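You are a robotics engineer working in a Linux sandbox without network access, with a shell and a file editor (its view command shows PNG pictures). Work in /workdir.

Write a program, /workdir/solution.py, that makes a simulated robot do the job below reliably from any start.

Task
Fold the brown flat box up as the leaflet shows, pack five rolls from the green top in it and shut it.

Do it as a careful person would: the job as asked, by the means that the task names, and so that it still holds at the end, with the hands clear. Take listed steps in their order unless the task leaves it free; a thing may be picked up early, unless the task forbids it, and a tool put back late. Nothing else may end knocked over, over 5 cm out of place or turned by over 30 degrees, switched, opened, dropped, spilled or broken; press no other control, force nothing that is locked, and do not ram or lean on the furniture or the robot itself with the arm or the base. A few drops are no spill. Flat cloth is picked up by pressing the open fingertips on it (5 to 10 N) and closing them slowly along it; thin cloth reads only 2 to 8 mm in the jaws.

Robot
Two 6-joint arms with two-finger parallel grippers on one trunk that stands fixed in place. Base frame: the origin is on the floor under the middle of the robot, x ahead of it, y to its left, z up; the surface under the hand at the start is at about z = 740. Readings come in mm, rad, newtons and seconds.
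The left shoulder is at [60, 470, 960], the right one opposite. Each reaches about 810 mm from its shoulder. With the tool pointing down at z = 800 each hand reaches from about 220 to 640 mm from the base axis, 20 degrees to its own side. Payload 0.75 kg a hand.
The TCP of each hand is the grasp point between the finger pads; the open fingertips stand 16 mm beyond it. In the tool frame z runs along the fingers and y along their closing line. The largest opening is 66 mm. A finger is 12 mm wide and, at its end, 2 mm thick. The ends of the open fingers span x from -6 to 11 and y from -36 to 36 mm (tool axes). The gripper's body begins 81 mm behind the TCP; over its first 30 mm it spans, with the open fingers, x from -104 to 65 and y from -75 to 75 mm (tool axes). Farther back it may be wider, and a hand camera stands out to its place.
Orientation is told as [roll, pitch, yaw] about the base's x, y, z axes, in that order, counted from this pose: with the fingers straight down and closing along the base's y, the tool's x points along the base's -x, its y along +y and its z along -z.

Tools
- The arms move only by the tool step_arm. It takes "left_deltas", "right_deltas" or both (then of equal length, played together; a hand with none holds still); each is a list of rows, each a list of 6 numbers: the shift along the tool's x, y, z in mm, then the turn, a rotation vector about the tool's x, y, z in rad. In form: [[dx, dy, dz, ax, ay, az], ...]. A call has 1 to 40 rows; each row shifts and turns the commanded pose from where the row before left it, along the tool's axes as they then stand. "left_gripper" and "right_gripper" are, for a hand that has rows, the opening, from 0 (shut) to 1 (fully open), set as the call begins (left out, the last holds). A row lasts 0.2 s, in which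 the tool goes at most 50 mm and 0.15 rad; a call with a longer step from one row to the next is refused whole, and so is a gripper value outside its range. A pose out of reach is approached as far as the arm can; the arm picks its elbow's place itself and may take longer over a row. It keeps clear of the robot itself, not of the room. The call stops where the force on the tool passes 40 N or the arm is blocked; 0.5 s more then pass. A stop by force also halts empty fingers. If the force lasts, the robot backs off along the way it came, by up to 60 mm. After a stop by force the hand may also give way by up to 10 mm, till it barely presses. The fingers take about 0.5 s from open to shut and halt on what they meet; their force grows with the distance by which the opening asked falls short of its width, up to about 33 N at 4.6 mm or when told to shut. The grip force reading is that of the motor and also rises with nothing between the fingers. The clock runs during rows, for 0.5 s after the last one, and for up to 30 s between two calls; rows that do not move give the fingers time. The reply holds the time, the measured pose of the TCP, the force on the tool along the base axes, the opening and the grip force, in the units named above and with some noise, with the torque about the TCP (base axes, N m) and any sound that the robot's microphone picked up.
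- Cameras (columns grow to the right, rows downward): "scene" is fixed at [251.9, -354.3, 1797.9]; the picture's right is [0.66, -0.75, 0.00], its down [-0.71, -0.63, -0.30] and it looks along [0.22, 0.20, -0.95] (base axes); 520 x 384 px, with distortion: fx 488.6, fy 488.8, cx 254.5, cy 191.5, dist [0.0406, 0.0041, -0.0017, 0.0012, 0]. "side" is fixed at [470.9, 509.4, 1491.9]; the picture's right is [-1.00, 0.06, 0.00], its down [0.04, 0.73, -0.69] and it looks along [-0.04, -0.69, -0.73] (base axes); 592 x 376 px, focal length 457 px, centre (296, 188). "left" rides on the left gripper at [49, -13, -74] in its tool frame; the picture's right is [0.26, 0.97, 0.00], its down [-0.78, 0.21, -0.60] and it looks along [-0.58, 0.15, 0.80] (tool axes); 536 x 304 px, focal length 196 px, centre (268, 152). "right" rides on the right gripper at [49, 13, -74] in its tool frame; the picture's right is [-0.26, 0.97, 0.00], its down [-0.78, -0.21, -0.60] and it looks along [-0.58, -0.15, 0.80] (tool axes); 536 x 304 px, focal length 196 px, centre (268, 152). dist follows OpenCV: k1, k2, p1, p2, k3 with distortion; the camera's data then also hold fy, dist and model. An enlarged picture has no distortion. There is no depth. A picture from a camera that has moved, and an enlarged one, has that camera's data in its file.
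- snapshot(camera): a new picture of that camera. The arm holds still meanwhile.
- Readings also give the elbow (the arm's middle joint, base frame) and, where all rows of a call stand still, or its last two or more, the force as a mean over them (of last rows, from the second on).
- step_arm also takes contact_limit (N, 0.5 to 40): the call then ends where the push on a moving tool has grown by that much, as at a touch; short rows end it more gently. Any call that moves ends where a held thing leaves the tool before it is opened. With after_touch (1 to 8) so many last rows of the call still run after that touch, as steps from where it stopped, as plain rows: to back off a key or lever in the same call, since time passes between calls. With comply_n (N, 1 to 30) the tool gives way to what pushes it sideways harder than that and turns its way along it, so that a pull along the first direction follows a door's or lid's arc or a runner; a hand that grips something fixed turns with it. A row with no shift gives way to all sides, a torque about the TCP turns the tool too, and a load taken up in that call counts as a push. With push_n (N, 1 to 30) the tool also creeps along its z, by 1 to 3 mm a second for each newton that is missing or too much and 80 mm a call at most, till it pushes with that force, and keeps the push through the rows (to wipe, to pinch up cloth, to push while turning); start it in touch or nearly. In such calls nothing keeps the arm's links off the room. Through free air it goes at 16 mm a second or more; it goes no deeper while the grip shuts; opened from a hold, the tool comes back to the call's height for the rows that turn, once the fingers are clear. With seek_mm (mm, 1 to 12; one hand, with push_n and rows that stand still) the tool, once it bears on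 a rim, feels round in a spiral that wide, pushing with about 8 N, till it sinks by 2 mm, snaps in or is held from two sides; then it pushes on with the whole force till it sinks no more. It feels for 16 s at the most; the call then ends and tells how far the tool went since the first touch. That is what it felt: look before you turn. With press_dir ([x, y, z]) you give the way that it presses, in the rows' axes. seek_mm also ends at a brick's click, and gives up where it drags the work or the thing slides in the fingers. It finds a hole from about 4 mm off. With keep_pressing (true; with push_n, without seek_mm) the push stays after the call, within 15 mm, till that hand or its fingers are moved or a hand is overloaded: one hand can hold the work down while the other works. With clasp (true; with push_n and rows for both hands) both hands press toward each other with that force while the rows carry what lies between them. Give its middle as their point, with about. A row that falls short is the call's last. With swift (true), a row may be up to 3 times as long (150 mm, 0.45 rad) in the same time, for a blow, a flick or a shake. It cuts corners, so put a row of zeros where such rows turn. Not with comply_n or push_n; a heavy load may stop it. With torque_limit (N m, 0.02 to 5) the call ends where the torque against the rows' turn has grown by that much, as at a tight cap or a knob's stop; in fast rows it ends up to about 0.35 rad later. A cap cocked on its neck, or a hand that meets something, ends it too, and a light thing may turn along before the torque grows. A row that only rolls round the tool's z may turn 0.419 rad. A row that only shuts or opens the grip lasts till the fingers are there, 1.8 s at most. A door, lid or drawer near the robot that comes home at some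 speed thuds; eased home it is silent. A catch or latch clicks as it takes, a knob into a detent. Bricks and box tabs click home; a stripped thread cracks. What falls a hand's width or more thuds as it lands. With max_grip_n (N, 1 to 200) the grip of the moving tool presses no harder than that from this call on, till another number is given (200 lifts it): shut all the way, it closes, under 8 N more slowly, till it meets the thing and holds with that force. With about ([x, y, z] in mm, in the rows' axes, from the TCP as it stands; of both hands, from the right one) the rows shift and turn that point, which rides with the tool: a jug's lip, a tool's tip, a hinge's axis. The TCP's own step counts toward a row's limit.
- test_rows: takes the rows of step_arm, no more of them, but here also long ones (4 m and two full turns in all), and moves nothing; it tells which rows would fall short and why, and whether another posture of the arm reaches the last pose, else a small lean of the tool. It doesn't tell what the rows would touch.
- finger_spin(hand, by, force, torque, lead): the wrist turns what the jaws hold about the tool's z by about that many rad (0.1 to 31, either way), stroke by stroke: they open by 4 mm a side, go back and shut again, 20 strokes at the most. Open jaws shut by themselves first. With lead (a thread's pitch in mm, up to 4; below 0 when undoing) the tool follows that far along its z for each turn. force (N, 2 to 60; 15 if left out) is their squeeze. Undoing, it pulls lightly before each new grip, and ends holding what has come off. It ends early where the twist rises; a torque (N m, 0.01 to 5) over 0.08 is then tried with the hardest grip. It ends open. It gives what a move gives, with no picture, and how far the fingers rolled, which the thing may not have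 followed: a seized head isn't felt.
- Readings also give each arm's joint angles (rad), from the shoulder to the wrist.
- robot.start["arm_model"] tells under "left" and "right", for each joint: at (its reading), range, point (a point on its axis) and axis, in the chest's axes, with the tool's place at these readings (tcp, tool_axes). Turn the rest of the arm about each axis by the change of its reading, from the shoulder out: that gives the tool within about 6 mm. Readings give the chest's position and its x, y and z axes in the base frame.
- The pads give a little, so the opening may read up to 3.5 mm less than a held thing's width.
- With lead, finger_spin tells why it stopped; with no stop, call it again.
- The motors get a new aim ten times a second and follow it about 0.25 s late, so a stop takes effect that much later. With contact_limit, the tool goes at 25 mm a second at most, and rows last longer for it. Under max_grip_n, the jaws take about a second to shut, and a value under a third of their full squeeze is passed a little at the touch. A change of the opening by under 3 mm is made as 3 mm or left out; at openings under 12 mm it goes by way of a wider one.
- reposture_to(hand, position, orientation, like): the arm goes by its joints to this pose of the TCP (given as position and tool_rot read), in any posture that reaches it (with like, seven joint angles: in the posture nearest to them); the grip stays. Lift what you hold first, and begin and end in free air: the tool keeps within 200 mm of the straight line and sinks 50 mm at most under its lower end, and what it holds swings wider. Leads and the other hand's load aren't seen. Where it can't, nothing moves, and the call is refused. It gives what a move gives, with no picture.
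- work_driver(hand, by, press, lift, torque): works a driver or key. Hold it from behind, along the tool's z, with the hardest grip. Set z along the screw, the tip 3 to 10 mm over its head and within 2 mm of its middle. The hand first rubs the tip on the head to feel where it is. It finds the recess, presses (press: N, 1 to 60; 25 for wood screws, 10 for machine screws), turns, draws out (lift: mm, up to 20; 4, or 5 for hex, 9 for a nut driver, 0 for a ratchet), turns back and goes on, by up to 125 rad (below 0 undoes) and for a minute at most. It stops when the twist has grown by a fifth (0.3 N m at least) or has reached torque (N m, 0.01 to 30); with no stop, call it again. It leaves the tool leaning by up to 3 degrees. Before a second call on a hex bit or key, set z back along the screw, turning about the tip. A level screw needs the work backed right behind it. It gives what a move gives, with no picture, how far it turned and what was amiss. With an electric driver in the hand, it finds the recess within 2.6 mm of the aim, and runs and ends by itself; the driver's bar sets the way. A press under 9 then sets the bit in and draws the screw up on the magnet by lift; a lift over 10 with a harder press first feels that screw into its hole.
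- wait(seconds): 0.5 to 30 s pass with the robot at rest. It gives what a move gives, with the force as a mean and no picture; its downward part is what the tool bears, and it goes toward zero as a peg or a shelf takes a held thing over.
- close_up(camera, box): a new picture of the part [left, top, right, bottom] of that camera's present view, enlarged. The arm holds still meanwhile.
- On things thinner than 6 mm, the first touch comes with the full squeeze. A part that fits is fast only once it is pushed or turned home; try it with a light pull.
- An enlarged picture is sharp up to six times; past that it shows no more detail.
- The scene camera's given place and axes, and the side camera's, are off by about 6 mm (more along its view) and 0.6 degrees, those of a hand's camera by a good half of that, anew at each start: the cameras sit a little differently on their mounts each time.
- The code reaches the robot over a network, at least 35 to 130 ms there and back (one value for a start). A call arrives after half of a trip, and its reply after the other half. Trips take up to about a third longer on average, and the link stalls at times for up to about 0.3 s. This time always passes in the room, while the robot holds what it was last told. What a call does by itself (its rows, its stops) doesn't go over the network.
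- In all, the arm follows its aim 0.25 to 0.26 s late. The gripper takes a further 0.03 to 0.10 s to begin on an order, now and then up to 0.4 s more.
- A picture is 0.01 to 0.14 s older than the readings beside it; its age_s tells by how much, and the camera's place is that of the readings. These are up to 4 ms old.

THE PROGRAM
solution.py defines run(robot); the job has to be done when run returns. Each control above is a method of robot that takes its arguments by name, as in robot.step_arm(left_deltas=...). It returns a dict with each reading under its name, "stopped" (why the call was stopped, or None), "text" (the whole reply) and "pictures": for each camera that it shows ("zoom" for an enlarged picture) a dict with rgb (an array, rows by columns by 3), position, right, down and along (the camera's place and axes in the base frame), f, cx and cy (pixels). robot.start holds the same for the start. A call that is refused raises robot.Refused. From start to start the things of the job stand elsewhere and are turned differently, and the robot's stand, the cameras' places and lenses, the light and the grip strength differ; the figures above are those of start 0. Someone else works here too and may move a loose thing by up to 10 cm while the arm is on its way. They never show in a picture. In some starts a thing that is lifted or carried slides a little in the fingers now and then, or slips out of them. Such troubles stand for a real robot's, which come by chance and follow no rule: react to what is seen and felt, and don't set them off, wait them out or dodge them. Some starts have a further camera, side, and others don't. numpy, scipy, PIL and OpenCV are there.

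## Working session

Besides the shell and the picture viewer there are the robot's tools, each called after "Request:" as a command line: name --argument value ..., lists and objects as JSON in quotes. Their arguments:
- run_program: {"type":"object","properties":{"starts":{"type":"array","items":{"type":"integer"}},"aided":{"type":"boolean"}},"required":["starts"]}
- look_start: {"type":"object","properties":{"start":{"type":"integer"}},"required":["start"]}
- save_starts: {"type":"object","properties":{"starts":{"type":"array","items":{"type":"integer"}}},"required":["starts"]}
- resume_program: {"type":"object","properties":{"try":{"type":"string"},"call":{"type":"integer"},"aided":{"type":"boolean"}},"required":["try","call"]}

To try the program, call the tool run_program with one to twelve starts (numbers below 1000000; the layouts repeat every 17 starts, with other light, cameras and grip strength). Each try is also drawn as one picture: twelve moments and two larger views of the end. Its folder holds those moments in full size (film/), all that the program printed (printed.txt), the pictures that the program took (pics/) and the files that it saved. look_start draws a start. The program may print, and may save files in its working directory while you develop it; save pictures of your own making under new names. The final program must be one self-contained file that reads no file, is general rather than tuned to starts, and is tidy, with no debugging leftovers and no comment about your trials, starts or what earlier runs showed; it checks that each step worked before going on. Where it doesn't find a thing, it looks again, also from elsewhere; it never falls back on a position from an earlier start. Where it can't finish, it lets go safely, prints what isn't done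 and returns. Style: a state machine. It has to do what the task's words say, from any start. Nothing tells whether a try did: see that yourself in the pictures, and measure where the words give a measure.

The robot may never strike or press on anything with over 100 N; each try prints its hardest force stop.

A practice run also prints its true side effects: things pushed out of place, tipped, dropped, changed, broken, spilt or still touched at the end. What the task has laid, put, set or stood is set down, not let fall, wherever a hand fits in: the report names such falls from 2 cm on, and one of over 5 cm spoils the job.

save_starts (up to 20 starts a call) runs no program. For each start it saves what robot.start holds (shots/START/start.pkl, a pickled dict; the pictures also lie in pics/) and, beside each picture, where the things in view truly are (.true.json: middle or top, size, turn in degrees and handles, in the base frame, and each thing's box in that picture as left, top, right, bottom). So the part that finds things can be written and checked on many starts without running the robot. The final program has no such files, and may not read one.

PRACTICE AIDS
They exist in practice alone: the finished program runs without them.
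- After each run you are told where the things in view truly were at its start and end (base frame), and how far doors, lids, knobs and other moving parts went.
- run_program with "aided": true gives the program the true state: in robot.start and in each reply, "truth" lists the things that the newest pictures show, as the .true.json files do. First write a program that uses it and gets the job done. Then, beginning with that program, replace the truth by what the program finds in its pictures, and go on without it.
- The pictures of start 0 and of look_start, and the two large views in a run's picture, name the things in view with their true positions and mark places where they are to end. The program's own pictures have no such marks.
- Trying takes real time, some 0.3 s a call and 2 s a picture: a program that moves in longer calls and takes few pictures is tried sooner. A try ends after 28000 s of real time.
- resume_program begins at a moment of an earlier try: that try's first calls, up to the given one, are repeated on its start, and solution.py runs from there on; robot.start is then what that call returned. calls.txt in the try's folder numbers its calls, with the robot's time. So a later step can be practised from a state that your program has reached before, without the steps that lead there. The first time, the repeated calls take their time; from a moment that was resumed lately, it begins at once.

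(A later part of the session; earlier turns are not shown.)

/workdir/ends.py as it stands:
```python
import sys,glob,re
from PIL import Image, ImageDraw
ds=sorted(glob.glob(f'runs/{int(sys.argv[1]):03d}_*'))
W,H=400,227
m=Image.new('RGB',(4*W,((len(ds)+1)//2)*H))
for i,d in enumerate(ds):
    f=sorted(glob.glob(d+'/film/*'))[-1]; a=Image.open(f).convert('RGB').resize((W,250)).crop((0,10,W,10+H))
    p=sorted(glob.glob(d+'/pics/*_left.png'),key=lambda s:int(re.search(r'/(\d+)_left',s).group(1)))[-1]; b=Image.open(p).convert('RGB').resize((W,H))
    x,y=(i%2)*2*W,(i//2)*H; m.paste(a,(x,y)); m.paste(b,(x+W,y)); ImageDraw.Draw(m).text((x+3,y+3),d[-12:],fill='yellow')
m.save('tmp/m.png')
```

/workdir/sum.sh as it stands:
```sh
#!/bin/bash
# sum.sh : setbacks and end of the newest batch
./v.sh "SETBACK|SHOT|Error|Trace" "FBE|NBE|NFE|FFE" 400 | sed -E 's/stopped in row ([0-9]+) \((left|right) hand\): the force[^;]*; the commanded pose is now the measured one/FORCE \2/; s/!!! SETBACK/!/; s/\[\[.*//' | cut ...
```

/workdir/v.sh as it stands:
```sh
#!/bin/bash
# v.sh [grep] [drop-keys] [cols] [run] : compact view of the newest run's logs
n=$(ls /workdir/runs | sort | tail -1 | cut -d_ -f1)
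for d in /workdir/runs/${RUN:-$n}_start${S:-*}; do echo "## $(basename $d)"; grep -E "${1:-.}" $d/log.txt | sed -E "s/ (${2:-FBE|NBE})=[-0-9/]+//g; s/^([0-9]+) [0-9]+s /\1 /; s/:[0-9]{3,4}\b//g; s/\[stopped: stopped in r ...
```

Request:
run_program --starts '[412,413,414,415,416,417,418,419,420,421,422,423]' --aided true

```text
start 412: the program ran to its end; ended at 1387 s after 894 calls; force stops 0; side effects: none; picture: runs/152_start412/film.png
truly, at the start (base frame, mm): brown flat box middle [448.0, -245.0, 741.0], turned -153.0 degrees; roll middle [291.0, 26.0, 750.0], turned -94.0 degrees; brown flat box inside top [449.0, -246.0, 743.0], turned -153.0 degrees; roll middle [322.0, 142.0, 750.0], turned -15.0 degrees; roll middle [461.0, 38.0, 750.0], turned -16.0 degrees; roll middle [487.0, 123.0, 750.0], turned 118.0 degrees; roll middle [460.0, 256.0, 750.0], turned 69.0 degrees; brown flat box back wall middle [498.0, -341.0, 741.0], turned to -0.0 degrees (shut 90.0, open 0.0); brown flat box right side middle [330.0, -306.0, 741.0], turned to 0.0 degrees (shut 90.0, open 0.0); brown flat box front wall middle [399.0, -148.0, 741.0], turned to -0.0 degrees (shut 90.0, open 0.0); brown flat box right back ear middle [379.0, -401.0, 741.0], turned to 0.0 degrees (shut 90.0, open 0.0); brown flat box left side middle [567.0, -184.0, 741.0], turned to 0.0 degrees (shut 90.0, open 0.0); brown flat box left back ear middle [616.0, -279.0, 741.0], turned to 0.0 degrees (shut 90.0, open 0.0); brown flat box wall top middle [385.0, -122.0, 741.0], turned to -0.0 degrees (shut 90.0, open 0.0); brown flat box lid middle [545.0, -433.0, 741.0], turned to 0.0 degrees (shut 90.0, open 0.0); brown flat box right front ear middle [281.0, -210.0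, 741.0], turned to -0.0 degrees (shut 90.0, open 0.0)
truly, at the end (base frame, mm): brown flat box middle [401.0, 50.0, 741.0], turned -179.0 degrees; roll middle [401.0, 46.0, 753.0], turned 31.0 degrees; brown flat box inside top [401.0, 49.0, 743.0], turned -179.0 degrees; roll middle [449.0, 87.0, 753.0], turned 65.0 degrees; roll middle [449.0, 8.0, 753.0], turned -60.0 degrees; roll middle [349.0, 88.0, 753.0], turned -118.0 degrees; hinge pin middle [389.0, 672.0, 759.0], turned -90.0 degrees; hinge pin middle [427.0, 672.0, 759.0], turned -90.0 degrees; brown flat box wall top middle [400.0, 129.0, 795.0], turned to 88.2 degrees (shut 90.0, open 0.0); hinge pin middle [465.0, 672.0, 759.0], turned -90.0 degrees; brown flat box right front ear middle [322.0, 128.0, 768.0], turned to 89.6 degrees (shut 90.0, open 0.0); pin rest middle [445.0, 675.0, 750.0], turned -90.0 degrees; brown flat box front wall middle [400.0, 132.0, 768.0], turned to 89.5 degrees (shut 90.0, open 0.0); brown flat box inner wall middle [400.0, 125.0, 769.0], turned to 91.0 degrees (shut 90.0, open 0.0); hinge pin middle [503.0, 672.0, 759.0], turned -90.0 degrees; brown flat box lid flap middle [400.0, 121.0, 766.0], turned to 85.2 degrees (shut 90.0, open 0.0)
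truly, parts that move: brown flat box back wall turns from 90 (shut) to 0 (open) degrees: -0 at the start, -0.5 to 90.5 on the way, 87.8 at the end; brown flat box right side turns from 90 (shut) to 0 (open) degrees: 0 at the start, 0 to 143.4 on the way, 89.7 at the end; brown flat box front wall turns from 90 (shut) to 0 (open) degrees: -0 at the start, -0.2 to 90.6 on the way, 89.5 at the end; brown flat box right back ear turns from 90 (shut) to 0 (open) degrees: 0 at the start, -19 to 168.5 on the way, 89.6 at the end; brown flat box left side turns from 90 (shut) to 0 (open) degrees: 0 at the start, 0 to 140.1 on the way, 89.7 at the end; brown flat box left back ear turns from 90 (shut) to 0 (open) degrees: 0 at the start, -11.4 to 172 on the way, 89.6 at the end; brown flat box wall top turns from 90 (shut) to 0 (open) degrees: -0 at the start, -0 to 98.3 on the way, 88.2 at the end; brown flat box lid turns from 90 (shut) to 0 (open) degrees: 0 at the start, -0.5 to 94.6 on the way, 94.6 at the end

start 413: the program ran to its end; ended at 1360 s after 884 calls; force stops 0; side effects: none; picture: runs/152_start413/film.png
truly, at the start (base frame, mm): brown flat box middle [481.0, -305.0, 741.0], turned -163.0 degrees; roll middle [437.0, -16.0, 750.0], turned 14.0 degrees; brown flat box inside top [481.0, -306.0, 743.0], turned -163.0 degrees; roll middle [361.0, -34.0, 750.0], turned -86.0 degrees; roll middle [390.0, 119.0, 750.0], turned -11.0 degrees; roll middle [506.0, 76.0, 750.0], turned 55.0 degrees; roll middle [592.0, -81.0, 750.0], turned 110.0 degrees; brown flat box right side middle [353.0, -344.0, 741.0], turned to 0.0 degrees (shut 90.0, open 0.0); brown flat box right back ear middle [385.0, -446.0, 741.0], turned to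 0.0 degrees (shut 90.0, open 0.0); brown flat box back wall middle [512.0, -408.0, 741.0], turned to -0.0 degrees (shut 90.0, open 0.0); brown flat box right front ear middle [322.0, -241.0, 741.0], turned to -0.0 degrees (shut 90.0, open 0.0); brown flat box front wall middle [449.0, -201.0, 741.0], turned to -0.0 degrees (shut 90.0, open 0.0); brown flat box wall top middle [440.0, -172.0, 741.0], turned to -0.0 degrees (shut 90.0, open 0.0); brown flat box inner wall middle [431.0, -144.0, 741.0], turned to -0.0 degrees (shut 90.0, open 0.0); brown flat box left side middle [608.0, -265.0, 741.0], turned to 0.0 degrees (shut 90.0, open 0.0); brown flat box right lid wing middle [426.0, -546.0, 741.0], turned to 0.0 degrees (shut 90.0, open 0.0)
truly, at the end (base frame, mm): brown flat box middle [396.0, 60.0, 741.0], turned -180.0 degrees; roll middle [348.0, 17.0, 753.0], turned -53.0 degrees; brown flat box inside top [396.0, 58.0, 743.0], turned -180.0 degrees; roll middle [445.0, 15.0, 753.0], turned 6.0 degrees; roll middle [348.0, 95.0, 753.0], turned -22.0 degrees; roll middle [445.0, 97.0, 753.0], turned -116.0 degrees; roll middle [396.0, 55.0, 753.0], turned 178.0 degrees; brown flat box wall top middle [396.0, 139.0, 795.0], turned to 87.9 degrees (shut 90.0, open 0.0); brown flat box front wall middle [396.0, 142.0, 768.0], turned to 89.5 degrees (shut 90.0, open 0.0); brown flat box inner wall middle [396.0, 135.0, 769.0], turned to 91.3 degrees (shut 90.0, open 0.0); brown flat box lid flap middle [396.0, 131.0, 768.0], turned to 87.6 degrees (shut 90.0, open 0.0); brown flat box left front ear middle [474.0, 139.0, 768.0], turned to 89.6 degrees (shut 90.0, open 0.0); brown flat box right side middle [290.0, 60.0, 768.0], turned to 89.4 degrees (shut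 90.0, open 0.0); brown flat box right lid wing middle [295.0, 57.0, 772.0], turned to 91.8 degrees (shut 90.0, open 0.0); brown flat box lid middle [396.0, 54.0, 792.0], turned to 92.5 degrees (shut 90.0, open 0.0)
truly, parts that move: brown flat box right side turns from 90 (shut) to 0 (open) degrees: 0 at the start, 0 to 142.2 on the way, 89.4 at the end; brown flat box right back ear turns from 90 (shut) to 0 (open) degrees: 0 at the start, -16.5 to 170.5 on the way, 89.6 at the end; brown flat box back wall turns from 90 (shut) to 0 (open) degrees: -0 at the start, -0.5 to 90.5 on the way, 89.1 at the end; brown flat box right front ear turns from 90 (shut) to 0 (open) degrees: -0 at the start, -16.5 to 169.2 on the way, 89.6 at the end; brown flat box front wall turns from 90 (shut) to 0 (open) degrees: -0 at the start, -0.2 to 90.6 on the way, 89.5 at the end; brown flat box wall top turns from 90 (shut) to 0 (open) degrees: -0 at the start, -0.1 to 98.7 on the way, 87.9 at the end; brown flat box inner wall turns from 90 (shut) to 0 (open) degrees: -0 at the start, -1.4 to 110.8 on the way, 91.3 at the end; brown flat box left side turns from 90 (shut) to 0 (open) degrees: 0 at the start, 0 to 140.1 on the way, 89.3 at the end

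start 414: the program ran to its end; ended at 1505 s after 884 calls; force stops 1, the hardest at 40 N; side effects: none; picture: runs/152_start414/film.png
truly, at the start (base frame, mm): brown flat box middle [450.0, -174.0, 741.0], turned 171.0 degrees; roll middle [397.0, 75.0, 750.0], turned -90.0 degrees; brown flat box inside top [449.0, -176.0, 743.0], turned 171.0 degrees; roll middle [610.0, 74.0, 750.0], turned 110.0 degrees; roll middle [544.0, 189.0, 750.0], turned 81.0 degrees; roll middle [440.0, 222.0, 750.0], turned -47.0 degrees; roll middle [495.0, 76.0, 750.0], turned 17.0 degrees; brown flat box right front ear middle [335.0, -47.0, 741.0], turned to -0.0 degrees (shut 90.0, open 0.0); brown flat box right side middle [318.0, -153.0, 741.0], turned to 0.0 degrees (shut 90.0, open 0.0); brown flat box front wall middle [467.0, -68.0, 741.0], turned to -0.0 degrees (shut 90.0, open 0.0); brown flat box wall top middle [472.0, -38.0, 741.0], turned to -0.0 degrees (shut 90.0, open 0.0); brown flat box inner wall middle [476.0, -9.0, 741.0], turned to -0.0 degrees (shut 90.0, open 0.0); brown flat box right back ear middle [301.0, -259.0, 741.0], turned to 0.0 degrees (shut 90.0, open 0.0); brown flat box back wall middle [432.0, -281.0, 741.0], turned to -0.0 degrees (shut 90.0, open 0.0); brown flat box left front ear middle [598.0, -90.0, 741.0], turned to -0.0 degrees (shut 90.0, open 0.0); brown flat box left side middle [581.0, -196.0, 741.0], turned to 0.0 degrees (shut 90.0, open 0.0)
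truly, at the end (base frame, mm): brown flat box middle [395.0, 36.0, 741.0], turned 180.0 degrees; roll middle [349.0, -9.0, 753.0], turned -66.0 degrees; brown flat box inside top [395.0, 34.0, 743.0], turned 180.0 degrees; roll middle [443.0, -5.0, 753.0], turned -102.0 degrees; roll middle [443.0, 72.0, 753.0], turned 6.0 degrees; roll middle [348.0, 72.0, 753.0], turned -103.0 degrees; roll middle [398.0, 34.0, 753.0], turned 108.0 degrees; hinge pin middle [439.0, 622.0, 759.0], turned -90.0 degrees; hinge pin middle [477.0, 622.0, 759.0], turned -90.0 degrees; hinge pin middle [515.0, 622.0, 759.0], turned -90.0 degrees; pin rest middle [495.0, 625.0, 750.0], turned -90.0 degrees; brown flat box wall top middle [395.0, 114.0, 795.0], turned to 80.4 degrees (shut 90.0, open 0.0); brown flat box right front ear middle [318.0, 115.0, 768.0], turned to 89.6 degrees (shut 90.0, open 0.0); brown flat box front wall middle [395.0, 118.0, 768.0], turned to 89.5 degrees (shut 90.0, open 0.0); hinge pin middle [553.0, 622.0, 759.0], turned -90.0 degrees; brown flat box inner wall middle [395.0, 111.0, 770.0], turned to 98.7 degrees (shut 90.0, open 0.0)
truly, parts that move: brown flat box right front ear turns from 90 (shut) to 0 (open) degrees: -0 at the start, -11.5 to 167.7 on the way, 89.6 at the end; brown flat box right side turns from 90 (shut) to 0 (open) degrees: 0 at the start, 0 to 140.1 on the way, 89.5 at the end; brown flat box front wall turns from 90 (shut) to 0 (open) degrees: -0 at the start, -0 to 93.9 on the way, 89.5 at the end; brown flat box wall top turns from 90 (shut) to 0 (open) degrees: -0 at the start, -0.2 to 86.2 on the way, 80.4 at the end; brown flat box inner wall turns from 90 (shut) to 0 (open) degrees: -0 at the start, -0.2 to 125.1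 on the way, 98.7 at the end; brown flat box right back ear turns from 90 (shut) to 0 (open) degrees: 0 at the start, -11.4 to 170.2 on the way, 89.9 at the end; brown flat box back wall turns from 90 (shut) to 0 (open) degrees: -0 at the start, -0.5 to 90.5 on the way, 87.7 at the end; brown flat box left front ear turns from 90 (shut) to 0 (open) degrees: -0 at the start, -27.1 to 172 on the way, 89.6 at the end

start 415: the program ran to its end; ended at 1455 s after 925 calls; force stops 0; side effects: none; picture: runs/152_start415/film.png
truly, at the start (base frame, mm): brown flat box middle [447.0, -117.0, 741.0], turned 138.0 degrees; roll middle [539.0, 266.0, 750.0], turned 88.0 degrees; brown flat box inside top [446.0, -119.0, 743.0], turned 138.0 degrees; roll middle [321.0, 251.0, 750.0], turned -20.0 degrees; roll middle [431.0, 160.0, 750.0], turned -4.0 degrees; roll middle [559.0, 164.0, 750.0], turned 111.0 degrees; roll middle [328.0, 173.0, 750.0], turned -90.0 degrees; brown flat box right side middle [349.0, -28.0, 741.0], turned to 0.0 degrees (shut 90.0, open 0.0); brown flat box right back ear middle [276.0, -108.0, 741.0], turned to 0.0 degrees (shut 90.0, open 0.0); brown flat box right front ear middle [421.0, 52.0, 741.0], turned to -0.0 degrees (shut 90.0, open 0.0); brown flat box back wall middle [374.0, -198.0, 741.0], turned to -0.0 degrees (shut 90.0, open 0.0); brown flat box front wall middle [520.0, -37.0, 741.0], turned to -0.0 degrees (shut 90.0, open 0.0); brown flat box wall top middle [540.0, -15.0, 741.0], turned to -0.0 degrees (shut 90.0, open 0.0); brown flat box right lid wing middle [212.0, -194.0, 741.0], turned to 0.0 degrees (shut 90.0, open 0.0); brown flat box inner wall middle [560.0, 7.0, 741.0], turned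 to -0.0 degrees (shut 90.0, open 0.0); brown flat box lid middle [305.0, -274.0, 741.0], turned to -0.0 degrees (shut 90.0, open 0.0)
truly, at the end (base frame, mm): brown flat box middle [390.0, 46.0, 741.0], turned -179.0 degrees; roll middle [347.0, 3.0, 753.0], turned -133.0 degrees; brown flat box inside top [390.0, 44.0, 743.0], turned -179.0 degrees; roll middle [440.0, 2.0, 753.0], turned 101.0 degrees; roll middle [391.0, 40.0, 753.0], turned 37.0 degrees; roll middle [441.0, 84.0, 753.0], turned 20.0 degrees; roll middle [340.0, 81.0, 753.0], turned -66.0 degrees; brown flat box wall top middle [389.0, 124.0, 795.0], turned to 88.5 degrees (shut 90.0, open 0.0); brown flat box right front ear middle [312.0, 123.0, 768.0], turned to 89.6 degrees (shut 90.0, open 0.0); brown flat box front wall middle [389.0, 128.0, 768.0], turned to 89.5 degrees (shut 90.0, open 0.0); brown flat box inner wall middle [389.0, 121.0, 769.0], turned to 90.8 degrees (shut 90.0, open 0.0); brown flat box lid flap middle [389.0, 116.0, 766.0], turned to 85.2 degrees (shut 90.0, open 0.0); brown flat box left front ear middle [466.0, 125.0, 768.0], turned to 89.6 degrees (shut 90.0, open 0.0); brown flat box right side middle [283.0, 44.0, 768.0], turned to 89.7 degrees (shut 90.0, open 0.0)
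truly, parts that move: brown flat box right side turns from 90 (shut) to 0 (open) degrees: 0 at the start, 0 to 138.5 on the way, 89.7 at the end; brown flat box right back ear turns from 90 (shut) to 0 (open) degrees: 0 at the start, -7.5 to 169.6 on the way, 89.5 at the end; brown flat box right front ear turns from 90 (shut) to 0 (open) degrees: -0 at the start, -7.5 to 169.4 on the way, 89.6 at the end; brown flat box back wall turns from 90 (shut) to 0 (open) degrees: -0 at the start, -0.3 to 90.5 on the way, 87.7 at the end; brown flat box front wall turns from 90 (shut) to 0 (open) degrees: -0 at the start, -0.8 to 92.7 on the way, 89.5 at the end; brown flat box wall top turns from 90 (shut) to 0 (open) degrees: -0 at the start, -0.1 to 98.4 on the way, 88.5 at the end; brown flat box right lid wing turns from 90 (shut) to 0 (open) degrees: 0 at the start, 0 to 166.4 on the way, 91.2 at the end; brown flat box inner wall turns from 90 (shut) to 0 (open) degrees: -0 at the start, -1.4 to 110.9 on the way, 90.8 at the end

start 416: the program ran to its end; ended at 1354 s after 859 calls; force stops 0; side effects: none; picture: runs/152_start416/film.png
truly, at the start (base frame, mm): brown flat box middle [388.0, -252.0, 741.0], turned -178.0 degrees; roll middle [541.0, 21.0, 750.0], turned 78.0 degrees; brown flat box inside top [388.0, -254.0, 743.0], turned -178.0 degrees; roll middle [358.0, 151.0, 750.0], turned -65.0 degrees; roll middle [452.0, 35.0, 750.0], turned -12.0 degrees; roll middle [493.0, 163.0, 750.0], turned 92.0 degrees; roll middle [309.0, 36.0, 750.0], turned -82.0 degrees; brown flat box back wall middle [392.0, -360.0, 741.0], turned to -0.0 degrees (shut 90.0, open 0.0); brown flat box left side middle [521.0, -247.0, 741.0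], turned to 0.0 degrees (shut 90.0, open 0.0); brown flat box left back ear middle [525.0, -355.0, 741.0], turned to 0.0 degrees (shut 90.0, open 0.0); brown flat box lid middle [395.0, -463.0, 741.0], turned to 0.0 degrees (shut 90.0, open 0.0); brown flat box front wall middle [384.0, -144.0, 741.0], turned to -0.0 degrees (shut 90.0, open 0.0); brown flat box left lid wing middle [518.0, -462.0, 741.0], turned to 0.0 degrees (shut 90.0, open 0.0); brown flat box left front ear middle [517.0, -140.0, 741.0], turned to -0.0 degrees (shut 90.0, open 0.0); brown flat box wall top middle [383.0, -114.0, 741.0], turned to -0.0 degrees (shut 90.0, open 0.0); brown flat box right side middle [255.0, -257.0, 741.0], turned to 0.0 degrees (shut 90.0, open 0.0)
truly, at the end (base frame, mm): brown flat box middle [394.0, 67.0, 741.0], turned 179.0 degrees; roll middle [394.0, 64.0, 753.0], turned 127.0 degrees; brown flat box inside top [394.0, 66.0, 743.0], turned 179.0 degrees; roll middle [444.0, 105.0, 753.0], turned -110.0 degrees; roll middle [344.0, 25.0, 753.0], turned -114.0 degrees; roll middle [440.0, 27.0, 753.0], turned 7.0 degrees; roll middle [347.0, 107.0, 753.0], turned 34.0 degrees; brown flat box wall top middle [395.0, 146.0, 795.0], turned to 86.7 degrees (shut 90.0, open 0.0); brown flat box right front ear middle [318.0, 147.0, 768.0], turned to 89.6 degrees (shut 90.0, open 0.0); brown flat box front wall middle [395.0, 149.0, 768.0], turned to 89.5 degrees (shut 90.0, open 0.0); brown flat box inner wall middle [395.0, 142.0, 769.0], turned to 92.5 degrees (shut 90.0, open 0.0); brown flat box lid flap middle [395.0, 137.0, 766.0], turned to 85.2 degrees (shut 90.0, open 0.0); brown flat box left front ear middle [472.0, 145.0, 768.0], turned to 89.6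 degrees (shut 90.0, open 0.0); brown flat box right side middle [287.0, 69.0, 768.0], turned to 89.7 degrees (shut 90.0, open 0.0); brown flat box right lid wing middle [292.0, 64.0, 771.0], turned to 90.4 degrees (shut 90.0, open 0.0); brown flat box lid middle [394.0, 60.0, 791.0], turned to 94.6 degrees (shut 90.0, open 0.0)
truly, parts that move: brown flat box back wall turns from 90 (shut) to 0 (open) degrees: -0 at the start, -0.3 to 90.5 on the way, 87.7 at the end; brown flat box left side turns from 90 (shut) to 0 (open) degrees: 0 at the start, 0 to 139.2 on the way, 89.1 at the end; brown flat box left back ear turns from 90 (shut) to 0 (open) degrees: 0 at the start, -9.7 to 172 on the way, 89.4 at the end; brown flat box lid turns from 90 (shut) to 0 (open) degrees: 0 at the start, -1.5 to 94.7 on the way, 94.6 at the end; brown flat box front wall turns from 90 (shut) to 0 (open) degrees: -0 at the start, -1 to 92.5 on the way, 89.5 at the end; brown flat box left lid wing turns from 90 (shut) to 0 (open) degrees: 0 at the start, 0 to 165.3 on the way, 93 at the end; brown flat box left front ear turns from 90 (shut) to 0 (open) degrees: -0 at the start, -9.8 to 169.3 on the way, 89.6 at the end; brown flat box wall top turns from 90 (shut) to 0 (open) degrees: -0 at the start, -0.1 to 98.3 on the way, 86.7 at the end

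start 417: the program ran to its end; ended at 1447 s after 929 calls; force stops 1, the hardest at 41 N; side effects: none; picture: runs/152_start417/film.png
truly, at the start (base frame, mm): brown flat box middle [457.0, -231.0, 741.0], turned 165.0 degrees; roll middle [394.0, 25.0, 750.0], turned 21.0 degrees; brown flat box inside top [457.0, -233.0, 743.0], turned 165.0 degrees; roll middle [327.0, 133.0, 750.0], turned 78.0 degrees; roll middle [534.0, 42.0, 750.0], turned 75.0 degrees; roll middle [297.0, -58.0, 750.0], turned -117.0 degrees; roll middle [289.0, 32.0, 750.0], turned -45.0 degrees; brown flat box right front ear middle [357.0, -93.0, 741.0], turned to -0.0 degrees (shut 90.0, open 0.0); brown flat box right side middle [329.0, -196.0, 741.0], turned to 0.0 degrees (shut 90.0, open 0.0); brown flat box right back ear middle [300.0, -300.0, 741.0], turned to 0.0 degrees (shut 90.0, open 0.0); brown flat box inner wall middle [501.0, -70.0, 741.0], turned to -0.0 degrees (shut 90.0, open 0.0); brown flat box back wall middle [429.0, -336.0, 741.0], turned to -0.0 degrees (shut 90.0, open 0.0); brown flat box wall top middle [493.0, -98.0, 741.0], turned to -0.0 degrees (shut 90.0, open 0.0); brown flat box front wall middle [486.0, -127.0, 741.0], turned to -0.0 degrees (shut 90.0, open 0.0); brown flat box right lid wing middle [283.0, -406.0, 741.0], turned to 0.0 degrees (shut 90.0, open 0.0); brown flat box lid middle [402.0, -435.0, 741.0], turned to 0.0 degrees (shut 90.0, open 0.0)
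truly, at the end (base frame, mm): brown flat box middle [402.0, 56.0, 741.0], turned -179.0 degrees; roll middle [355.0, 11.0, 753.0], turned 41.0 degrees; brown flat box inside top [402.0, 55.0, 743.0], turned -179.0 degrees; roll middle [450.0, 14.0, 753.0], turned 29.0 degrees; roll middle [352.0, 96.0, 753.0], turned -61.0 degrees; roll middle [453.0, 94.0, 753.0], turned -15.0 degrees; roll middle [405.0, 53.0, 753.0], turned -56.0 degrees; hinge pin middle [338.0, 572.0, 759.0], turned -90.0 degrees; hinge pin middle [376.0, 572.0, 759.0], turned -90.0 degrees; hinge pin middle [414.0, 572.0, 759.0], turned -90.0 degrees; pin rest middle [395.0, 575.0, 750.0], turned -90.0 degrees; hinge pin middle [452.0, 572.0, 759.0], turned -90.0 degrees; brown flat box wall top middle [401.0, 135.0, 795.0], turned to 88.1 degrees (shut 90.0, open 0.0); brown flat box right front ear middle [324.0, 134.0, 768.0], turned to 89.6 degrees (shut 90.0, open 0.0); brown flat box front wall middle [401.0, 138.0, 768.0], turned to 89.5 degrees (shut 90.0, open 0.0); brown flat box inner wall middle [401.0, 131.0, 769.0], turned to 91.1 degrees (shut 90.0, open 0.0)
truly, parts that move: brown flat box right front ear turns from 90 (shut) to 0 (open) degrees: -0 at the start, -10.1 to 170.4 on the way, 89.6 at the end; brown flat box right side turns from 90 (shut) to 0 (open) degrees: 0 at the start, 0 to 139.6 on the way, 89.6 at the end; brown flat box right back ear turns from 90 (shut) to 0 (open) degrees: 0 at the start, -10.1 to 169.2 on the way, 89.5 at the end; brown flat box inner wall turns from 90 (shut) to 0 (open) degrees: -0 at the start, -1.1 to 109.7 on the way, 91.1 at the end; brown flat box back wall turns from 90 (shut) to 0 (open) degrees: -0 at the start, -0.7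 to 90.5 on the way, 87.7 at the end; brown flat box wall top turns from 90 (shut) to 0 (open) degrees: -0 at the start, -0 to 98.4 on the way, 88.1 at the end; brown flat box front wall turns from 90 (shut) to 0 (open) degrees: -0 at the start, -0.2 to 91.5 on the way, 89.5 at the end; brown flat box right lid wing turns from 90 (shut) to 0 (open) degrees: 0 at the start, 0 to 166.2 on the way, 90.5 at the end

start 418: the program ran to its end; ended at 1434 s after 899 calls; force stops 0; side effects: none; picture: runs/152_start418/film.png
truly, at the start (base frame, mm): brown flat box middle [447.0, -235.0, 741.0], turned -156.0 degrees; roll middle [456.0, 54.0, 750.0], turned -2.0 degrees; brown flat box inside top [448.0, -237.0, 743.0], turned -156.0 degrees; roll middle [445.0, 167.0, 750.0], turned 25.0 degrees; roll middle [316.0, 29.0, 750.0], turned -114.0 degrees; roll middle [349.0, 172.0, 750.0], turned -4.0 degrees; roll middle [530.0, 149.0, 750.0], turned 77.0 degrees; brown flat box front wall middle [404.0, -136.0, 741.0], turned to -0.0 degrees (shut 90.0, open 0.0); brown flat box wall top middle [392.0, -109.0, 741.0], turned to -0.0 degrees (shut 90.0, open 0.0); brown flat box right front ear middle [282.0, -190.0, 741.0], turned to -0.0 degrees (shut 90.0, open 0.0); brown flat box inner wall middle [380.0, -82.0, 741.0], turned to -0.0 degrees (shut 90.0, open 0.0); brown flat box right side middle [325.0, -289.0, 741.0], turned to 0.0 degrees (shut 90.0, open 0.0); brown flat box left front ear middle [526.0, -83.0, 741.0], turned to -0.0 degrees (shut 90.0, open 0.0); brown flat box back wall middle [490.0, -334.0, 741.0], turned to -0.0 degrees (shut 90.0, open 0.0); brown flat box left side middle [569.0, -182.0, 741.0], turned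 to 0.0 degrees (shut 90.0, open 0.0); brown flat box right back ear middle [368.0, -387.0, 741.0], turned to 0.0 degrees (shut 90.0, open 0.0)
truly, at the end (base frame, mm): brown flat box middle [400.0, 24.0, 741.0], turned -180.0 degrees; roll middle [448.0, -22.0, 753.0], turned -39.0 degrees; brown flat box inside top [400.0, 22.0, 743.0], turned -180.0 degrees; roll middle [448.0, 60.0, 753.0], turned 44.0 degrees; roll middle [400.0, 19.0, 753.0], turned 47.0 degrees; roll middle [350.0, 59.0, 753.0], turned -118.0 degrees; roll middle [352.0, -22.0, 753.0], turned 7.0 degrees; hinge pin middle [389.0, 622.0, 759.0], turned -90.0 degrees; hinge pin middle [427.0, 622.0, 759.0], turned -90.0 degrees; hinge pin middle [465.0, 622.0, 759.0], turned -90.0 degrees; pin rest middle [445.0, 625.0, 750.0], turned -90.0 degrees; hinge pin middle [503.0, 622.0, 759.0], turned -90.0 degrees; brown flat box wall top middle [400.0, 102.0, 795.0], turned to 88.1 degrees (shut 90.0, open 0.0); brown flat box right front ear middle [322.0, 102.0, 768.0], turned to 89.6 degrees (shut 90.0, open 0.0); brown flat box front wall middle [400.0, 105.0, 768.0], turned to 89.5 degrees (shut 90.0, open 0.0); brown flat box inner wall middle [400.0, 98.0, 769.0], turned to 91.1 degrees (shut 90.0, open 0.0)
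truly, parts that move: brown flat box front wall turns from 90 (shut) to 0 (open) degrees: -0 at the start, -0.3 to 92 on the way, 89.5 at the end; brown flat box wall top turns from 90 (shut) to 0 (open) degrees: -0 at the start, -0 to 98.5 on the way, 88.1 at the end; brown flat box right front ear turns from 90 (shut) to 0 (open) degrees: -0 at the start, -10.2 to 169 on the way, 89.6 at the end; brown flat box inner wall turns from 90 (shut) to 0 (open) degrees: -0 at the start, -1.5 to 109.7 on the way, 91.1 at the end; brown flat box right side turns from 90 (shut) to 0 (open) degrees: 0 at the start, 0 to 141.1 on the way, 89.7 at the end; brown flat box left front ear turns from 90 (shut) to 0 (open) degrees: -0 at the start, -8.8 to 169.8 on the way, 89.6 at the end; brown flat box back wall turns from 90 (shut) to 0 (open) degrees: -0 at the start, -0.5 to 90.5 on the way, 87.8 at the end; brown flat box left side turns from 90 (shut) to 0 (open) degrees: 0 at the start, 0 to 138.7 on the way, 89.7 at the end

start 419: the program ran to its end; ended at 1559 s after 982 calls; force stops 0; side effects: none; picture: runs/152_start419/film.png
truly, at the start (base frame, mm): brown flat box middle [411.0, -333.0, 741.0], turned -154.0 degrees; roll middle [450.0, 52.0, 750.0], turned 51.0 degrees; brown flat box inside top [411.0, -335.0, 743.0], turned -154.0 degrees; roll middle [335.0, 18.0, 750.0], turned -39.0 degrees; roll middle [332.0, -74.0, 750.0], turned -115.0 degrees; roll middle [564.0, -101.0, 750.0], turned 132.0 degrees; roll middle [453.0, -73.0, 750.0], turned 11.0 degrees; hinge pin middle [389.0, 472.0, 759.0], turned -90.0 degrees; hinge pin middle [427.0, 472.0, 759.0], turned -90.0 degrees; hinge pin middle [465.0, 472.0, 759.0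], turned -90.0 degrees; pin rest middle [445.0, 475.0, 750.0], turned -90.0 degrees; hinge pin middle [503.0, 472.0, 759.0], turned -90.0 degrees; brown flat box front wall middle [364.0, -235.0, 741.0], turned to -0.0 degrees (shut 90.0, open 0.0); brown flat box right side middle [291.0, -390.0, 741.0], turned to 0.0 degrees (shut 90.0, open 0.0); brown flat box wall top middle [351.0, -208.0, 741.0], turned to -0.0 degrees (shut 90.0, open 0.0); brown flat box back wall middle [457.0, -431.0, 741.0], turned to -0.0 degrees (shut 90.0, open 0.0)
truly, at the end (base frame, mm): brown flat box middle [403.0, 42.0, 741.0], turned -179.0 degrees; roll middle [446.0, 80.0, 753.0], turned 13.0 degrees; brown flat box inside top [403.0, 40.0, 743.0], turned -179.0 degrees; roll middle [452.0, -4.0, 753.0], turned -65.0 degrees; roll middle [356.0, -5.0, 753.0], turned -139.0 degrees; roll middle [405.0, 38.0, 753.0], turned 64.0 degrees; roll middle [353.0, 77.0, 753.0], turned 118.0 degrees; hinge pin middle [389.0, 472.0, 759.0], turned -90.0 degrees; hinge pin middle [427.0, 472.0, 759.0], turned -90.0 degrees; hinge pin middle [465.0, 472.0, 759.0], turned -90.0 degrees; pin rest middle [445.0, 475.0, 750.0], turned -90.0 degrees; hinge pin middle [503.0, 472.0, 759.0], turned -90.0 degrees; brown flat box wall top middle [401.0, 120.0, 795.0], turned to 86.9 degrees (shut 90.0, open 0.0); brown flat box right front ear middle [324.0, 119.0, 768.0], turned to 89.6 degrees (shut 90.0, open 0.0); brown flat box front wall middle [401.0, 124.0, 768.0], turned to 89.5 degrees (shut 90.0, open 0.0); brown flat box inner wall middle [401.0, 117.0, 769.0], turned to 92.3 degrees (shut 90.0, open 0.0)
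truly, parts that move: brown flat box front wall turns from 90 (shut) to 0 (open) degrees: -0 at the start, -0.2 to 91.7 on the way, 89.5 at the end; brown flat box right side turns from 90 (shut) to 0 (open) degrees: 0 at the start, 0 to 135.1 on the way, 89.5 at the end; brown flat box wall top turns from 90 (shut) to 0 (open) degrees: -0 at the start, -0.1 to 98.5 on the way, 86.9 at the end; brown flat box back wall turns from 90 (shut) to 0 (open) degrees: -0 at the start, -0.6 to 90.5 on the way, 87.6 at the end; brown flat box right front ear turns from 90 (shut) to 0 (open) degrees: -0 at the start, -1.7 to 162.3 on the way, 89.6 at the end; brown flat box right lid wing turns from 90 (shut) to 0 (open) degrees: 0 at the start, 0 to 166.2 on the way, 90.3 at the end; brown flat box right back ear turns from 90 (shut) to 0 (open) degrees: 0 at the start, -1.7 to 165.1 on the way, 89.5 at the end; brown flat box lid turns from 90 (shut) to 0 (open) degrees: 0 at the start, -1.4 to 93.9 on the way, 93.9 at the end

start 420: the program ran to its end; ended at 1647 s after 1026 calls; force stops 0; side effects: none; picture: runs/152_start420/film.png
truly, at the start (base frame, mm): brown flat box middle [404.0, -219.0, 741.0], turned 168.0 degrees; roll middle [339.0, 84.0, 750.0], turned -14.0 degrees; brown flat box inside top [404.0, -221.0, 743.0], turned 168.0 degrees; roll middle [298.0, -11.0, 750.0], turned -103.0 degrees; roll middle [433.0, 36.0, 750.0], turned 9.0 degrees; roll middle [454.0, 170.0, 750.0], turned 45.0 degrees; roll middle [556.0, 2.0, 750.0], turned 101.0 degrees; brown flat box front wall middle [426.0, -113.0, 741.0], turned to -0.0 degrees (shut 90.0, open 0.0); brown flat box wall top middle [432.0, -84.0, 741.0], turned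 to -0.0 degrees (shut 90.0, open 0.0); brown flat box right side middle [274.0, -193.0, 741.0], turned to 0.0 degrees (shut 90.0, open 0.0); brown flat box right front ear middle [296.0, -87.0, 741.0], turned to -0.0 degrees (shut 90.0, open 0.0); brown flat box inner wall middle [438.0, -55.0, 741.0], turned to -0.0 degrees (shut 90.0, open 0.0); brown flat box back wall middle [383.0, -325.0, 741.0], turned to -0.0 degrees (shut 90.0, open 0.0); brown flat box left side middle [535.0, -246.0, 741.0], turned to 0.0 degrees (shut 90.0, open 0.0); brown flat box right back ear middle [253.0, -298.0, 741.0], turned to 0.0 degrees (shut 90.0, open 0.0); brown flat box left front ear middle [556.0, -141.0, 741.0], turned to -0.0 degrees (shut 90.0, open 0.0)
truly, at the end (base frame, mm): brown flat box middle [395.0, 21.0, 741.0], turned -180.0 degrees; roll middle [393.0, 14.0, 753.0], turned 36.0 degrees; brown flat box inside top [395.0, 19.0, 743.0], turned -180.0 degrees; roll middle [346.0, 54.0, 753.0], turned -33.0 degrees; roll middle [441.0, 54.0, 753.0], turned 62.0 degrees; roll middle [348.0, -24.0, 753.0], turned -99.0 degrees; roll middle [441.0, -25.0, 753.0], turned -5.0 degrees; hinge pin middle [388.0, 572.0, 759.0], turned -90.0 degrees; hinge pin middle [426.0, 572.0, 759.0], turned -90.0 degrees; hinge pin middle [464.0, 572.0, 759.0], turned -90.0 degrees; pin rest middle [445.0, 575.0, 750.0], turned -90.0 degrees; hinge pin middle [502.0, 572.0, 759.0], turned -90.0 degrees; brown flat box wall top middle [395.0, 99.0, 795.0], turned to 88.0 degrees (shut 90.0, open 0.0); brown flat box right front ear middle [318.0, 99.0, 768.0], turned to 89.6 degrees (shut 90.0, open 0.0); brown flat box front wall middle [395.0, 102.0, 768.0], turned to 89.5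 degrees (shut 90.0, open 0.0); brown flat box inner wall middle [395.0, 95.0, 769.0], turned to 91.2 degrees (shut 90.0, open 0.0)
truly, parts that move: brown flat box front wall turns from 90 (shut) to 0 (open) degrees: -0 at the start, -0.5 to 93.7 on the way, 89.5 at the end; brown flat box wall top turns from 90 (shut) to 0 (open) degrees: -0 at the start, -0.1 to 97.6 on the way, 88 at the end; brown flat box right side turns from 90 (shut) to 0 (open) degrees: 0 at the start, 0 to 142.1 on the way, 89.5 at the end; brown flat box right front ear turns from 90 (shut) to 0 (open) degrees: -0 at the start, -16 to 170.3 on the way, 89.6 at the end; brown flat box inner wall turns from 90 (shut) to 0 (open) degrees: -0 at the start, -1.5 to 110.1 on the way, 91.2 at the end; brown flat box back wall turns from 90 (shut) to 0 (open) degrees: -0 at the start, -0.3 to 90.5 on the way, 87.7 at the end; brown flat box left side turns from 90 (shut) to 0 (open) degrees: 0 at the start, 0 to 141 on the way, 89.4 at the end; brown flat box right back ear turns from 90 (shut) to 0 (open) degrees: 0 at the start, -16 to 169.8 on the way, 89.5 at the end

start 421: the program ran to its end; ended at 1395 s after 882 calls; force stops 0; side effects: none; picture: runs/152_start421/film.png
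truly, at the start (base frame, mm): brown flat box middle [479.0, -197.0, 741.0], turned 167.0 degrees; roll middle [503.0, 82.0, 750.0], turned 87.0 degrees; brown flat box inside top [478.0, -199.0, 743.0], turned 167.0 degrees; roll middle [321.0, 63.0, 750.0], turned -100.0 degrees; roll middle [521.0, 210.0, 750.0], turned 50.0 degrees; roll middle [374.0, 165.0, 750.0], turned -63.0 degrees; roll middle [406.0, 54.0, 750.0], turned 21.0 degrees; brown flat box right side middle [349.0, -168.0, 741.0], turned to 0.0 degrees (shut 90.0, open 0.0); brown flat box right front ear middle [372.0, -63.0, 741.0], turned to -0.0 degrees (shut 90.0, open 0.0); brown flat box right back ear middle [325.0, -273.0, 741.0], turned to 0.0 degrees (shut 90.0, open 0.0); brown flat box front wall middle [502.0, -92.0, 741.0], turned to -0.0 degrees (shut 90.0, open 0.0); brown flat box wall top middle [509.0, -62.0, 741.0], turned to -0.0 degrees (shut 90.0, open 0.0); brown flat box inner wall middle [515.0, -34.0, 741.0], turned to -0.0 degrees (shut 90.0, open 0.0); brown flat box back wall middle [455.0, -303.0, 741.0], turned to -0.0 degrees (shut 90.0, open 0.0); brown flat box right lid wing middle [312.0, -380.0, 741.0], turned to 0.0 degrees (shut 90.0, open 0.0); brown flat box left side middle [609.0, -226.0, 741.0], turned to 0.0 degrees (shut 90.0, open 0.0)
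truly, at the end (base frame, mm): brown flat box middle [402.0, 60.0, 741.0], turned -180.0 degrees; roll middle [406.0, 58.0, 753.0], turned -20.0 degrees; brown flat box inside top [402.0, 59.0, 743.0], turned -180.0 degrees; roll middle [452.0, 98.0, 753.0], turned 39.0 degrees; roll middle [356.0, 99.0, 753.0], turned -130.0 degrees; roll middle [357.0, 19.0, 753.0], turned -14.0 degrees; roll middle [453.0, 18.0, 753.0], turned -10.0 degrees; hinge pin middle [388.0, 622.0, 759.0], turned -90.0 degrees; hinge pin middle [426.0, 622.0, 759.0], turned -90.0 degrees; hinge pin middle [464.0, 622.0, 759.0], turned -90.0 degrees; pin rest middle [445.0, 625.0, 750.0], turned -90.0 degrees; hinge pin middle [502.0, 622.0, 759.0], turned -90.0 degrees; brown flat box wall top middle [402.0, 139.0, 795.0], turned to 88.1 degrees (shut 90.0, open 0.0); brown flat box right front ear middle [325.0, 138.0, 768.0], turned to 89.6 degrees (shut 90.0, open 0.0); brown flat box front wall middle [402.0, 142.0, 768.0], turned to 89.5 degrees (shut 90.0, open 0.0); brown flat box inner wall middle [402.0, 135.0, 769.0], turned to 91.1 degrees (shut 90.0, open 0.0)
truly, parts that move: brown flat box right side turns from 90 (shut) to 0 (open) degrees: 0 at the start, 0 to 140 on the way, 89.6 at the end; brown flat box right front ear turns from 90 (shut) to 0 (open) degrees: -0 at the start, -11 to 166.6 on the way, 89.6 at the end; brown flat box right back ear turns from 90 (shut) to 0 (open) degrees: 0 at the start, -11 to 172 on the way, 89.5 at the end; brown flat box front wall turns from 90 (shut) to 0 (open) degrees: -0 at the start, -1.1 to 90.6 on the way, 89.5 at the end; brown flat box wall top turns from 90 (shut) to 0 (open) degrees: -0 at the start, -0 to 98.5 on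 the way, 88.1 at the end; brown flat box inner wall turns from 90 (shut) to 0 (open) degrees: -0 at the start, -1.4 to 110.3 on the way, 91.1 at the end; brown flat box back wall turns from 90 (shut) to 0 (open) degrees: -0 at the start, -0.2 to 90.5 on the way, 87.8 at the end; brown flat box right lid wing turns from 90 (shut) to 0 (open) degrees: 0 at the start, 0 to 165.7 on the way, 92.5 at the end

start 422: the program ran to its end; ended at 1285 s after 840 calls; force stops 0; side effects: none; picture: runs/152_start422/film.png
truly, at the start (base frame, mm): brown flat box middle [433.0, -153.0, 741.0], turned 178.0 degrees; roll middle [395.0, 122.0, 750.0], turned -10.0 degrees; brown flat box inside top [433.0, -155.0, 743.0], turned 178.0 degrees; roll middle [313.0, 135.0, 750.0], turned -79.0 degrees; roll middle [551.0, 142.0, 750.0], turned 119.0 degrees; roll middle [476.0, 227.0, 750.0], turned 94.0 degrees; roll middle [361.0, 245.0, 750.0], turned -70.0 degrees; brown flat box right front ear middle [305.0, -40.0, 741.0], turned to -0.0 degrees (shut 90.0, open 0.0); brown flat box right side middle [300.0, -148.0, 741.0], turned to 0.0 degrees (shut 90.0, open 0.0); brown flat box front wall middle [438.0, -45.0, 741.0], turned to -0.0 degrees (shut 90.0, open 0.0); brown flat box wall top middle [439.0, -15.0, 741.0], turned to -0.0 degrees (shut 90.0, open 0.0); brown flat box inner wall middle [440.0, 14.0, 741.0], turned to -0.0 degrees (shut 90.0, open 0.0); brown flat box right back ear middle [296.0, -255.0, 741.0], turned to 0.0 degrees (shut 90.0, open 0.0); brown flat box back wall middle [429.0, -261.0, 741.0], turned to -0.0 degrees (shut 90.0, open 0.0); brown flat box left front ear middle [570.0, -51.0, 741.0], turned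 to -0.0 degrees (shut 90.0, open 0.0); brown flat box left side middle [566.0, -158.0, 741.0], turned to 0.0 degrees (shut 90.0, open 0.0)
truly, at the end (base frame, mm): brown flat box middle [393.0, 60.0, 741.0], turned -180.0 degrees; roll middle [394.0, 54.0, 753.0], turned 148.0 degrees; brown flat box inside top [393.0, 59.0, 743.0], turned -180.0 degrees; roll middle [440.0, 12.0, 753.0], turned -113.0 degrees; roll middle [343.0, 18.0, 753.0], turned -52.0 degrees; roll middle [443.0, 96.0, 753.0], turned 35.0 degrees; roll middle [344.0, 94.0, 753.0], turned -121.0 degrees; hinge pin middle [388.0, 672.0, 759.0], turned -90.0 degrees; hinge pin middle [426.0, 672.0, 759.0], turned -90.0 degrees; brown flat box wall top middle [393.0, 139.0, 795.0], turned to 87.3 degrees (shut 90.0, open 0.0); brown flat box right front ear middle [315.0, 139.0, 768.0], turned to 89.6 degrees (shut 90.0, open 0.0); hinge pin middle [464.0, 672.0, 759.0], turned -90.0 degrees; brown flat box front wall middle [393.0, 142.0, 768.0], turned to 89.5 degrees (shut 90.0, open 0.0); pin rest middle [445.0, 675.0, 750.0], turned -90.0 degrees; brown flat box inner wall middle [393.0, 135.0, 769.0], turned to 91.9 degrees (shut 90.0, open 0.0); brown flat box lid flap middle [393.0, 131.0, 766.0], turned to 85.3 degrees (shut 90.0, open 0.0)
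truly, parts that move: brown flat box right front ear turns from 90 (shut) to 0 (open) degrees: -0 at the start, -11.2 to 165.3 on the way, 89.6 at the end; brown flat box right side turns from 90 (shut) to 0 (open) degrees: 0 at the start, 0 to 140 on the way, 89.7 at the end; brown flat box front wall turns from 90 (shut) to 0 (open) degrees: -0 at the start, -0.8 to 90.6 on the way, 89.5 at the end; brown flat box wall top turns from 90 (shut) to 0 (open) degrees: -0 at the start, -0.2 to 98.6 on the way, 87.3 at the end; brown flat box inner wall turns from 90 (shut) to 0 (open) degrees: -0 at the start, -1.3 to 111.3 on the way, 91.9 at the end; brown flat box right back ear turns from 90 (shut) to 0 (open) degrees: 0 at the start, -11.1 to 171 on the way, 89.5 at the end; brown flat box back wall turns from 90 (shut) to 0 (open) degrees: -0 at the start, -0.2 to 90.5 on the way, 87.7 at the end; brown flat box left front ear turns from 90 (shut) to 0 (open) degrees: -0 at the start, -7.7 to 171.5 on the way, 89.6 at the end

start 423: the program ran to its end; ended at 1285 s after 833 calls; force stops 0; side effects: none; picture: runs/152_start423/film.png
truly, at the start (base frame, mm): brown flat box middle [447.0, -162.0, 741.0], turned 175.0 degrees; roll middle [390.0, 80.0, 750.0], turned 10.0 degrees; brown flat box inside top [447.0, -164.0, 743.0], turned 175.0 degrees; roll middle [491.0, 111.0, 750.0], turned 85.0 degrees; roll middle [490.0, 195.0, 750.0], turned 30.0 degrees; roll middle [272.0, 44.0, 750.0], turned -88.0 degrees; roll middle [274.0, 173.0, 750.0], turned -52.0 degrees; brown flat box right side middle [314.0, -151.0, 741.0], turned to 0.0 degrees (shut 90.0, open 0.0); brown flat box right front ear middle [323.0, -44.0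, 741.0], turned to -0.0 degrees (shut 90.0, open 0.0); brown flat box right back ear middle [305.0, -259.0, 741.0], turned to 0.0 degrees (shut 90.0, open 0.0); brown flat box inner wall middle [460.0, 5.0, 741.0], turned to -0.0 degrees (shut 90.0, open 0.0); brown flat box front wall middle [455.0, -54.0, 741.0], turned to -0.0 degrees (shut 90.0, open 0.0); brown flat box back wall middle [438.0, -270.0, 741.0], turned to -0.0 degrees (shut 90.0, open 0.0); brown flat box wall top middle [458.0, -24.0, 741.0], turned to -0.0 degrees (shut 90.0, open 0.0); brown flat box right lid wing middle [307.0, -366.0, 741.0], turned to 0.0 degrees (shut 90.0, open 0.0); brown flat box lid middle [430.0, -373.0, 741.0], turned to 0.0 degrees (shut 90.0, open 0.0)
truly, at the end (base frame, mm): brown flat box middle [388.0, 25.0, 741.0], turned -180.0 degrees; roll middle [437.0, -19.0, 753.0], turned 53.0 degrees; brown flat box inside top [388.0, 23.0, 743.0], turned -180.0 degrees; roll middle [388.0, 21.0, 753.0], turned 56.0 degrees; roll middle [436.0, 59.0, 753.0], turned -91.0 degrees; roll middle [339.0, 60.0, 753.0], turned -28.0 degrees; brown flat box wall top middle [388.0, 104.0, 795.0], turned to 87.9 degrees (shut 90.0, open 0.0); brown flat box front wall middle [388.0, 107.0, 768.0], turned to 89.5 degrees (shut 90.0, open 0.0); brown flat box inner wall middle [388.0, 100.0, 769.0], turned to 91.3 degrees (shut 90.0, open 0.0); brown flat box lid flap middle [388.0, 95.0, 767.0], turned to 86.1 degrees (shut 90.0, open 0.0); brown flat box left front ear middle [465.0, 104.0, 768.0], turned to 89.6 degrees (shut 90.0, open 0.0)
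truly, parts that move: brown flat box right side turns from 90 (shut) to 0 (open) degrees: 0 at the start, 0 to 141.9 on the way, 89.6 at the end; brown flat box right front ear turns from 90 (shut) to 0 (open) degrees: -0 at the start, -15.4 to 165.9 on the way, 89.6 at the end; brown flat box right back ear turns from 90 (shut) to 0 (open) degrees: 0 at the start, -15.4 to 169.8 on the way, 89.5 at the end; brown flat box inner wall turns from 90 (shut) to 0 (open) degrees: -0 at the start, -1.4 to 111.2 on the way, 91.3 at the end; brown flat box front wall turns from 90 (shut) to 0 (open) degrees: -0 at the start, -0.2 to 90.6 on the way, 89.5 at the end; brown flat box back wall turns from 90 (shut) to 0 (open) degrees: -0 at the start, -0.3 to 90.5 on the way, 87.6 at the end; brown flat box wall top turns from 90 (shut) to 0 (open) degrees: -0 at the start, -0.1 to 98.5 on the way, 87.9 at the end; brown flat box right lid wing turns from 90 (shut) to 0 (open) degrees: 0 at the start, 0 to 167 on the way, 93.2 at the end
```

```bash
cd /workdir && ./sum.sh; python3 ends.py 152
```

```text
## 152_start412
SHOT end front=90 inner=91 rim=88 box 401 50 1 
## 152_start413
SHOT end front=90 inner=91 lid=92 NS=89 NW=92 rim=88 tuck=88 box 396 60 0 
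## 152_start414
! clear the roll is not in the jaws carry <- shift_roll <- put_aside <- clear
! lip the box does not look as expected observe <- bring <- lip
! lip the box does not look as expected observe <- bring <- lip
! lip the box does not look as expected observe <- bring <- lip
! front_wall the front wall does not stay up front_wall
! front_wall FORCE left send <- push <- lift_front <- front_wall
SHOT end front=90 inner=99 rim=80 box 395 36 0 
## 152_start415
SHOT end front=90 inner=91 NS=90 rim=88 tuck=85 box 390 46 1 
## 152_start416
SHOT end front=90 inner=92 lid=95 NS=90 NW=90 rim=87 tuck=85 box 394 67 -1 
## 152_start417
! lid_flaps FORCE right send <- push <- fold <- fold_flap <- lid_flaps
SHOT end front=90 inner=91 rim=88 box 402 56 1 
## 152_start418
! clear stopped in row 8 (left hand): the held thing left the tool; the commanded pose is now the measured one send <- move <- travel <- carry <- shift_roll <- put_aside 
SHOT end front=90 inner=91 rim=88 box 400 24 0 
## 152_start419
! clear stopped in row 5 (left hand): the held thing left the tool; the commanded pose is now the measured one send <- move <- travel <- carry <- shift_roll <- put_aside 
SHOT end front=90 inner=92 rim=87 box 403 42 1 
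## 152_start420
SHOT end front=90 inner=91 rim=88 box 395 21 0 
## 152_start421
SHOT end front=90 inner=91 rim=88 box 402 60 0 
## 152_start422
SHOT end front=90 inner=92 rim=87 tuck=85 box 393 60 0 
## 152_start423
SHOT end front=90 inner=91 rim=88 tuck=86 box 388 25 0 
```

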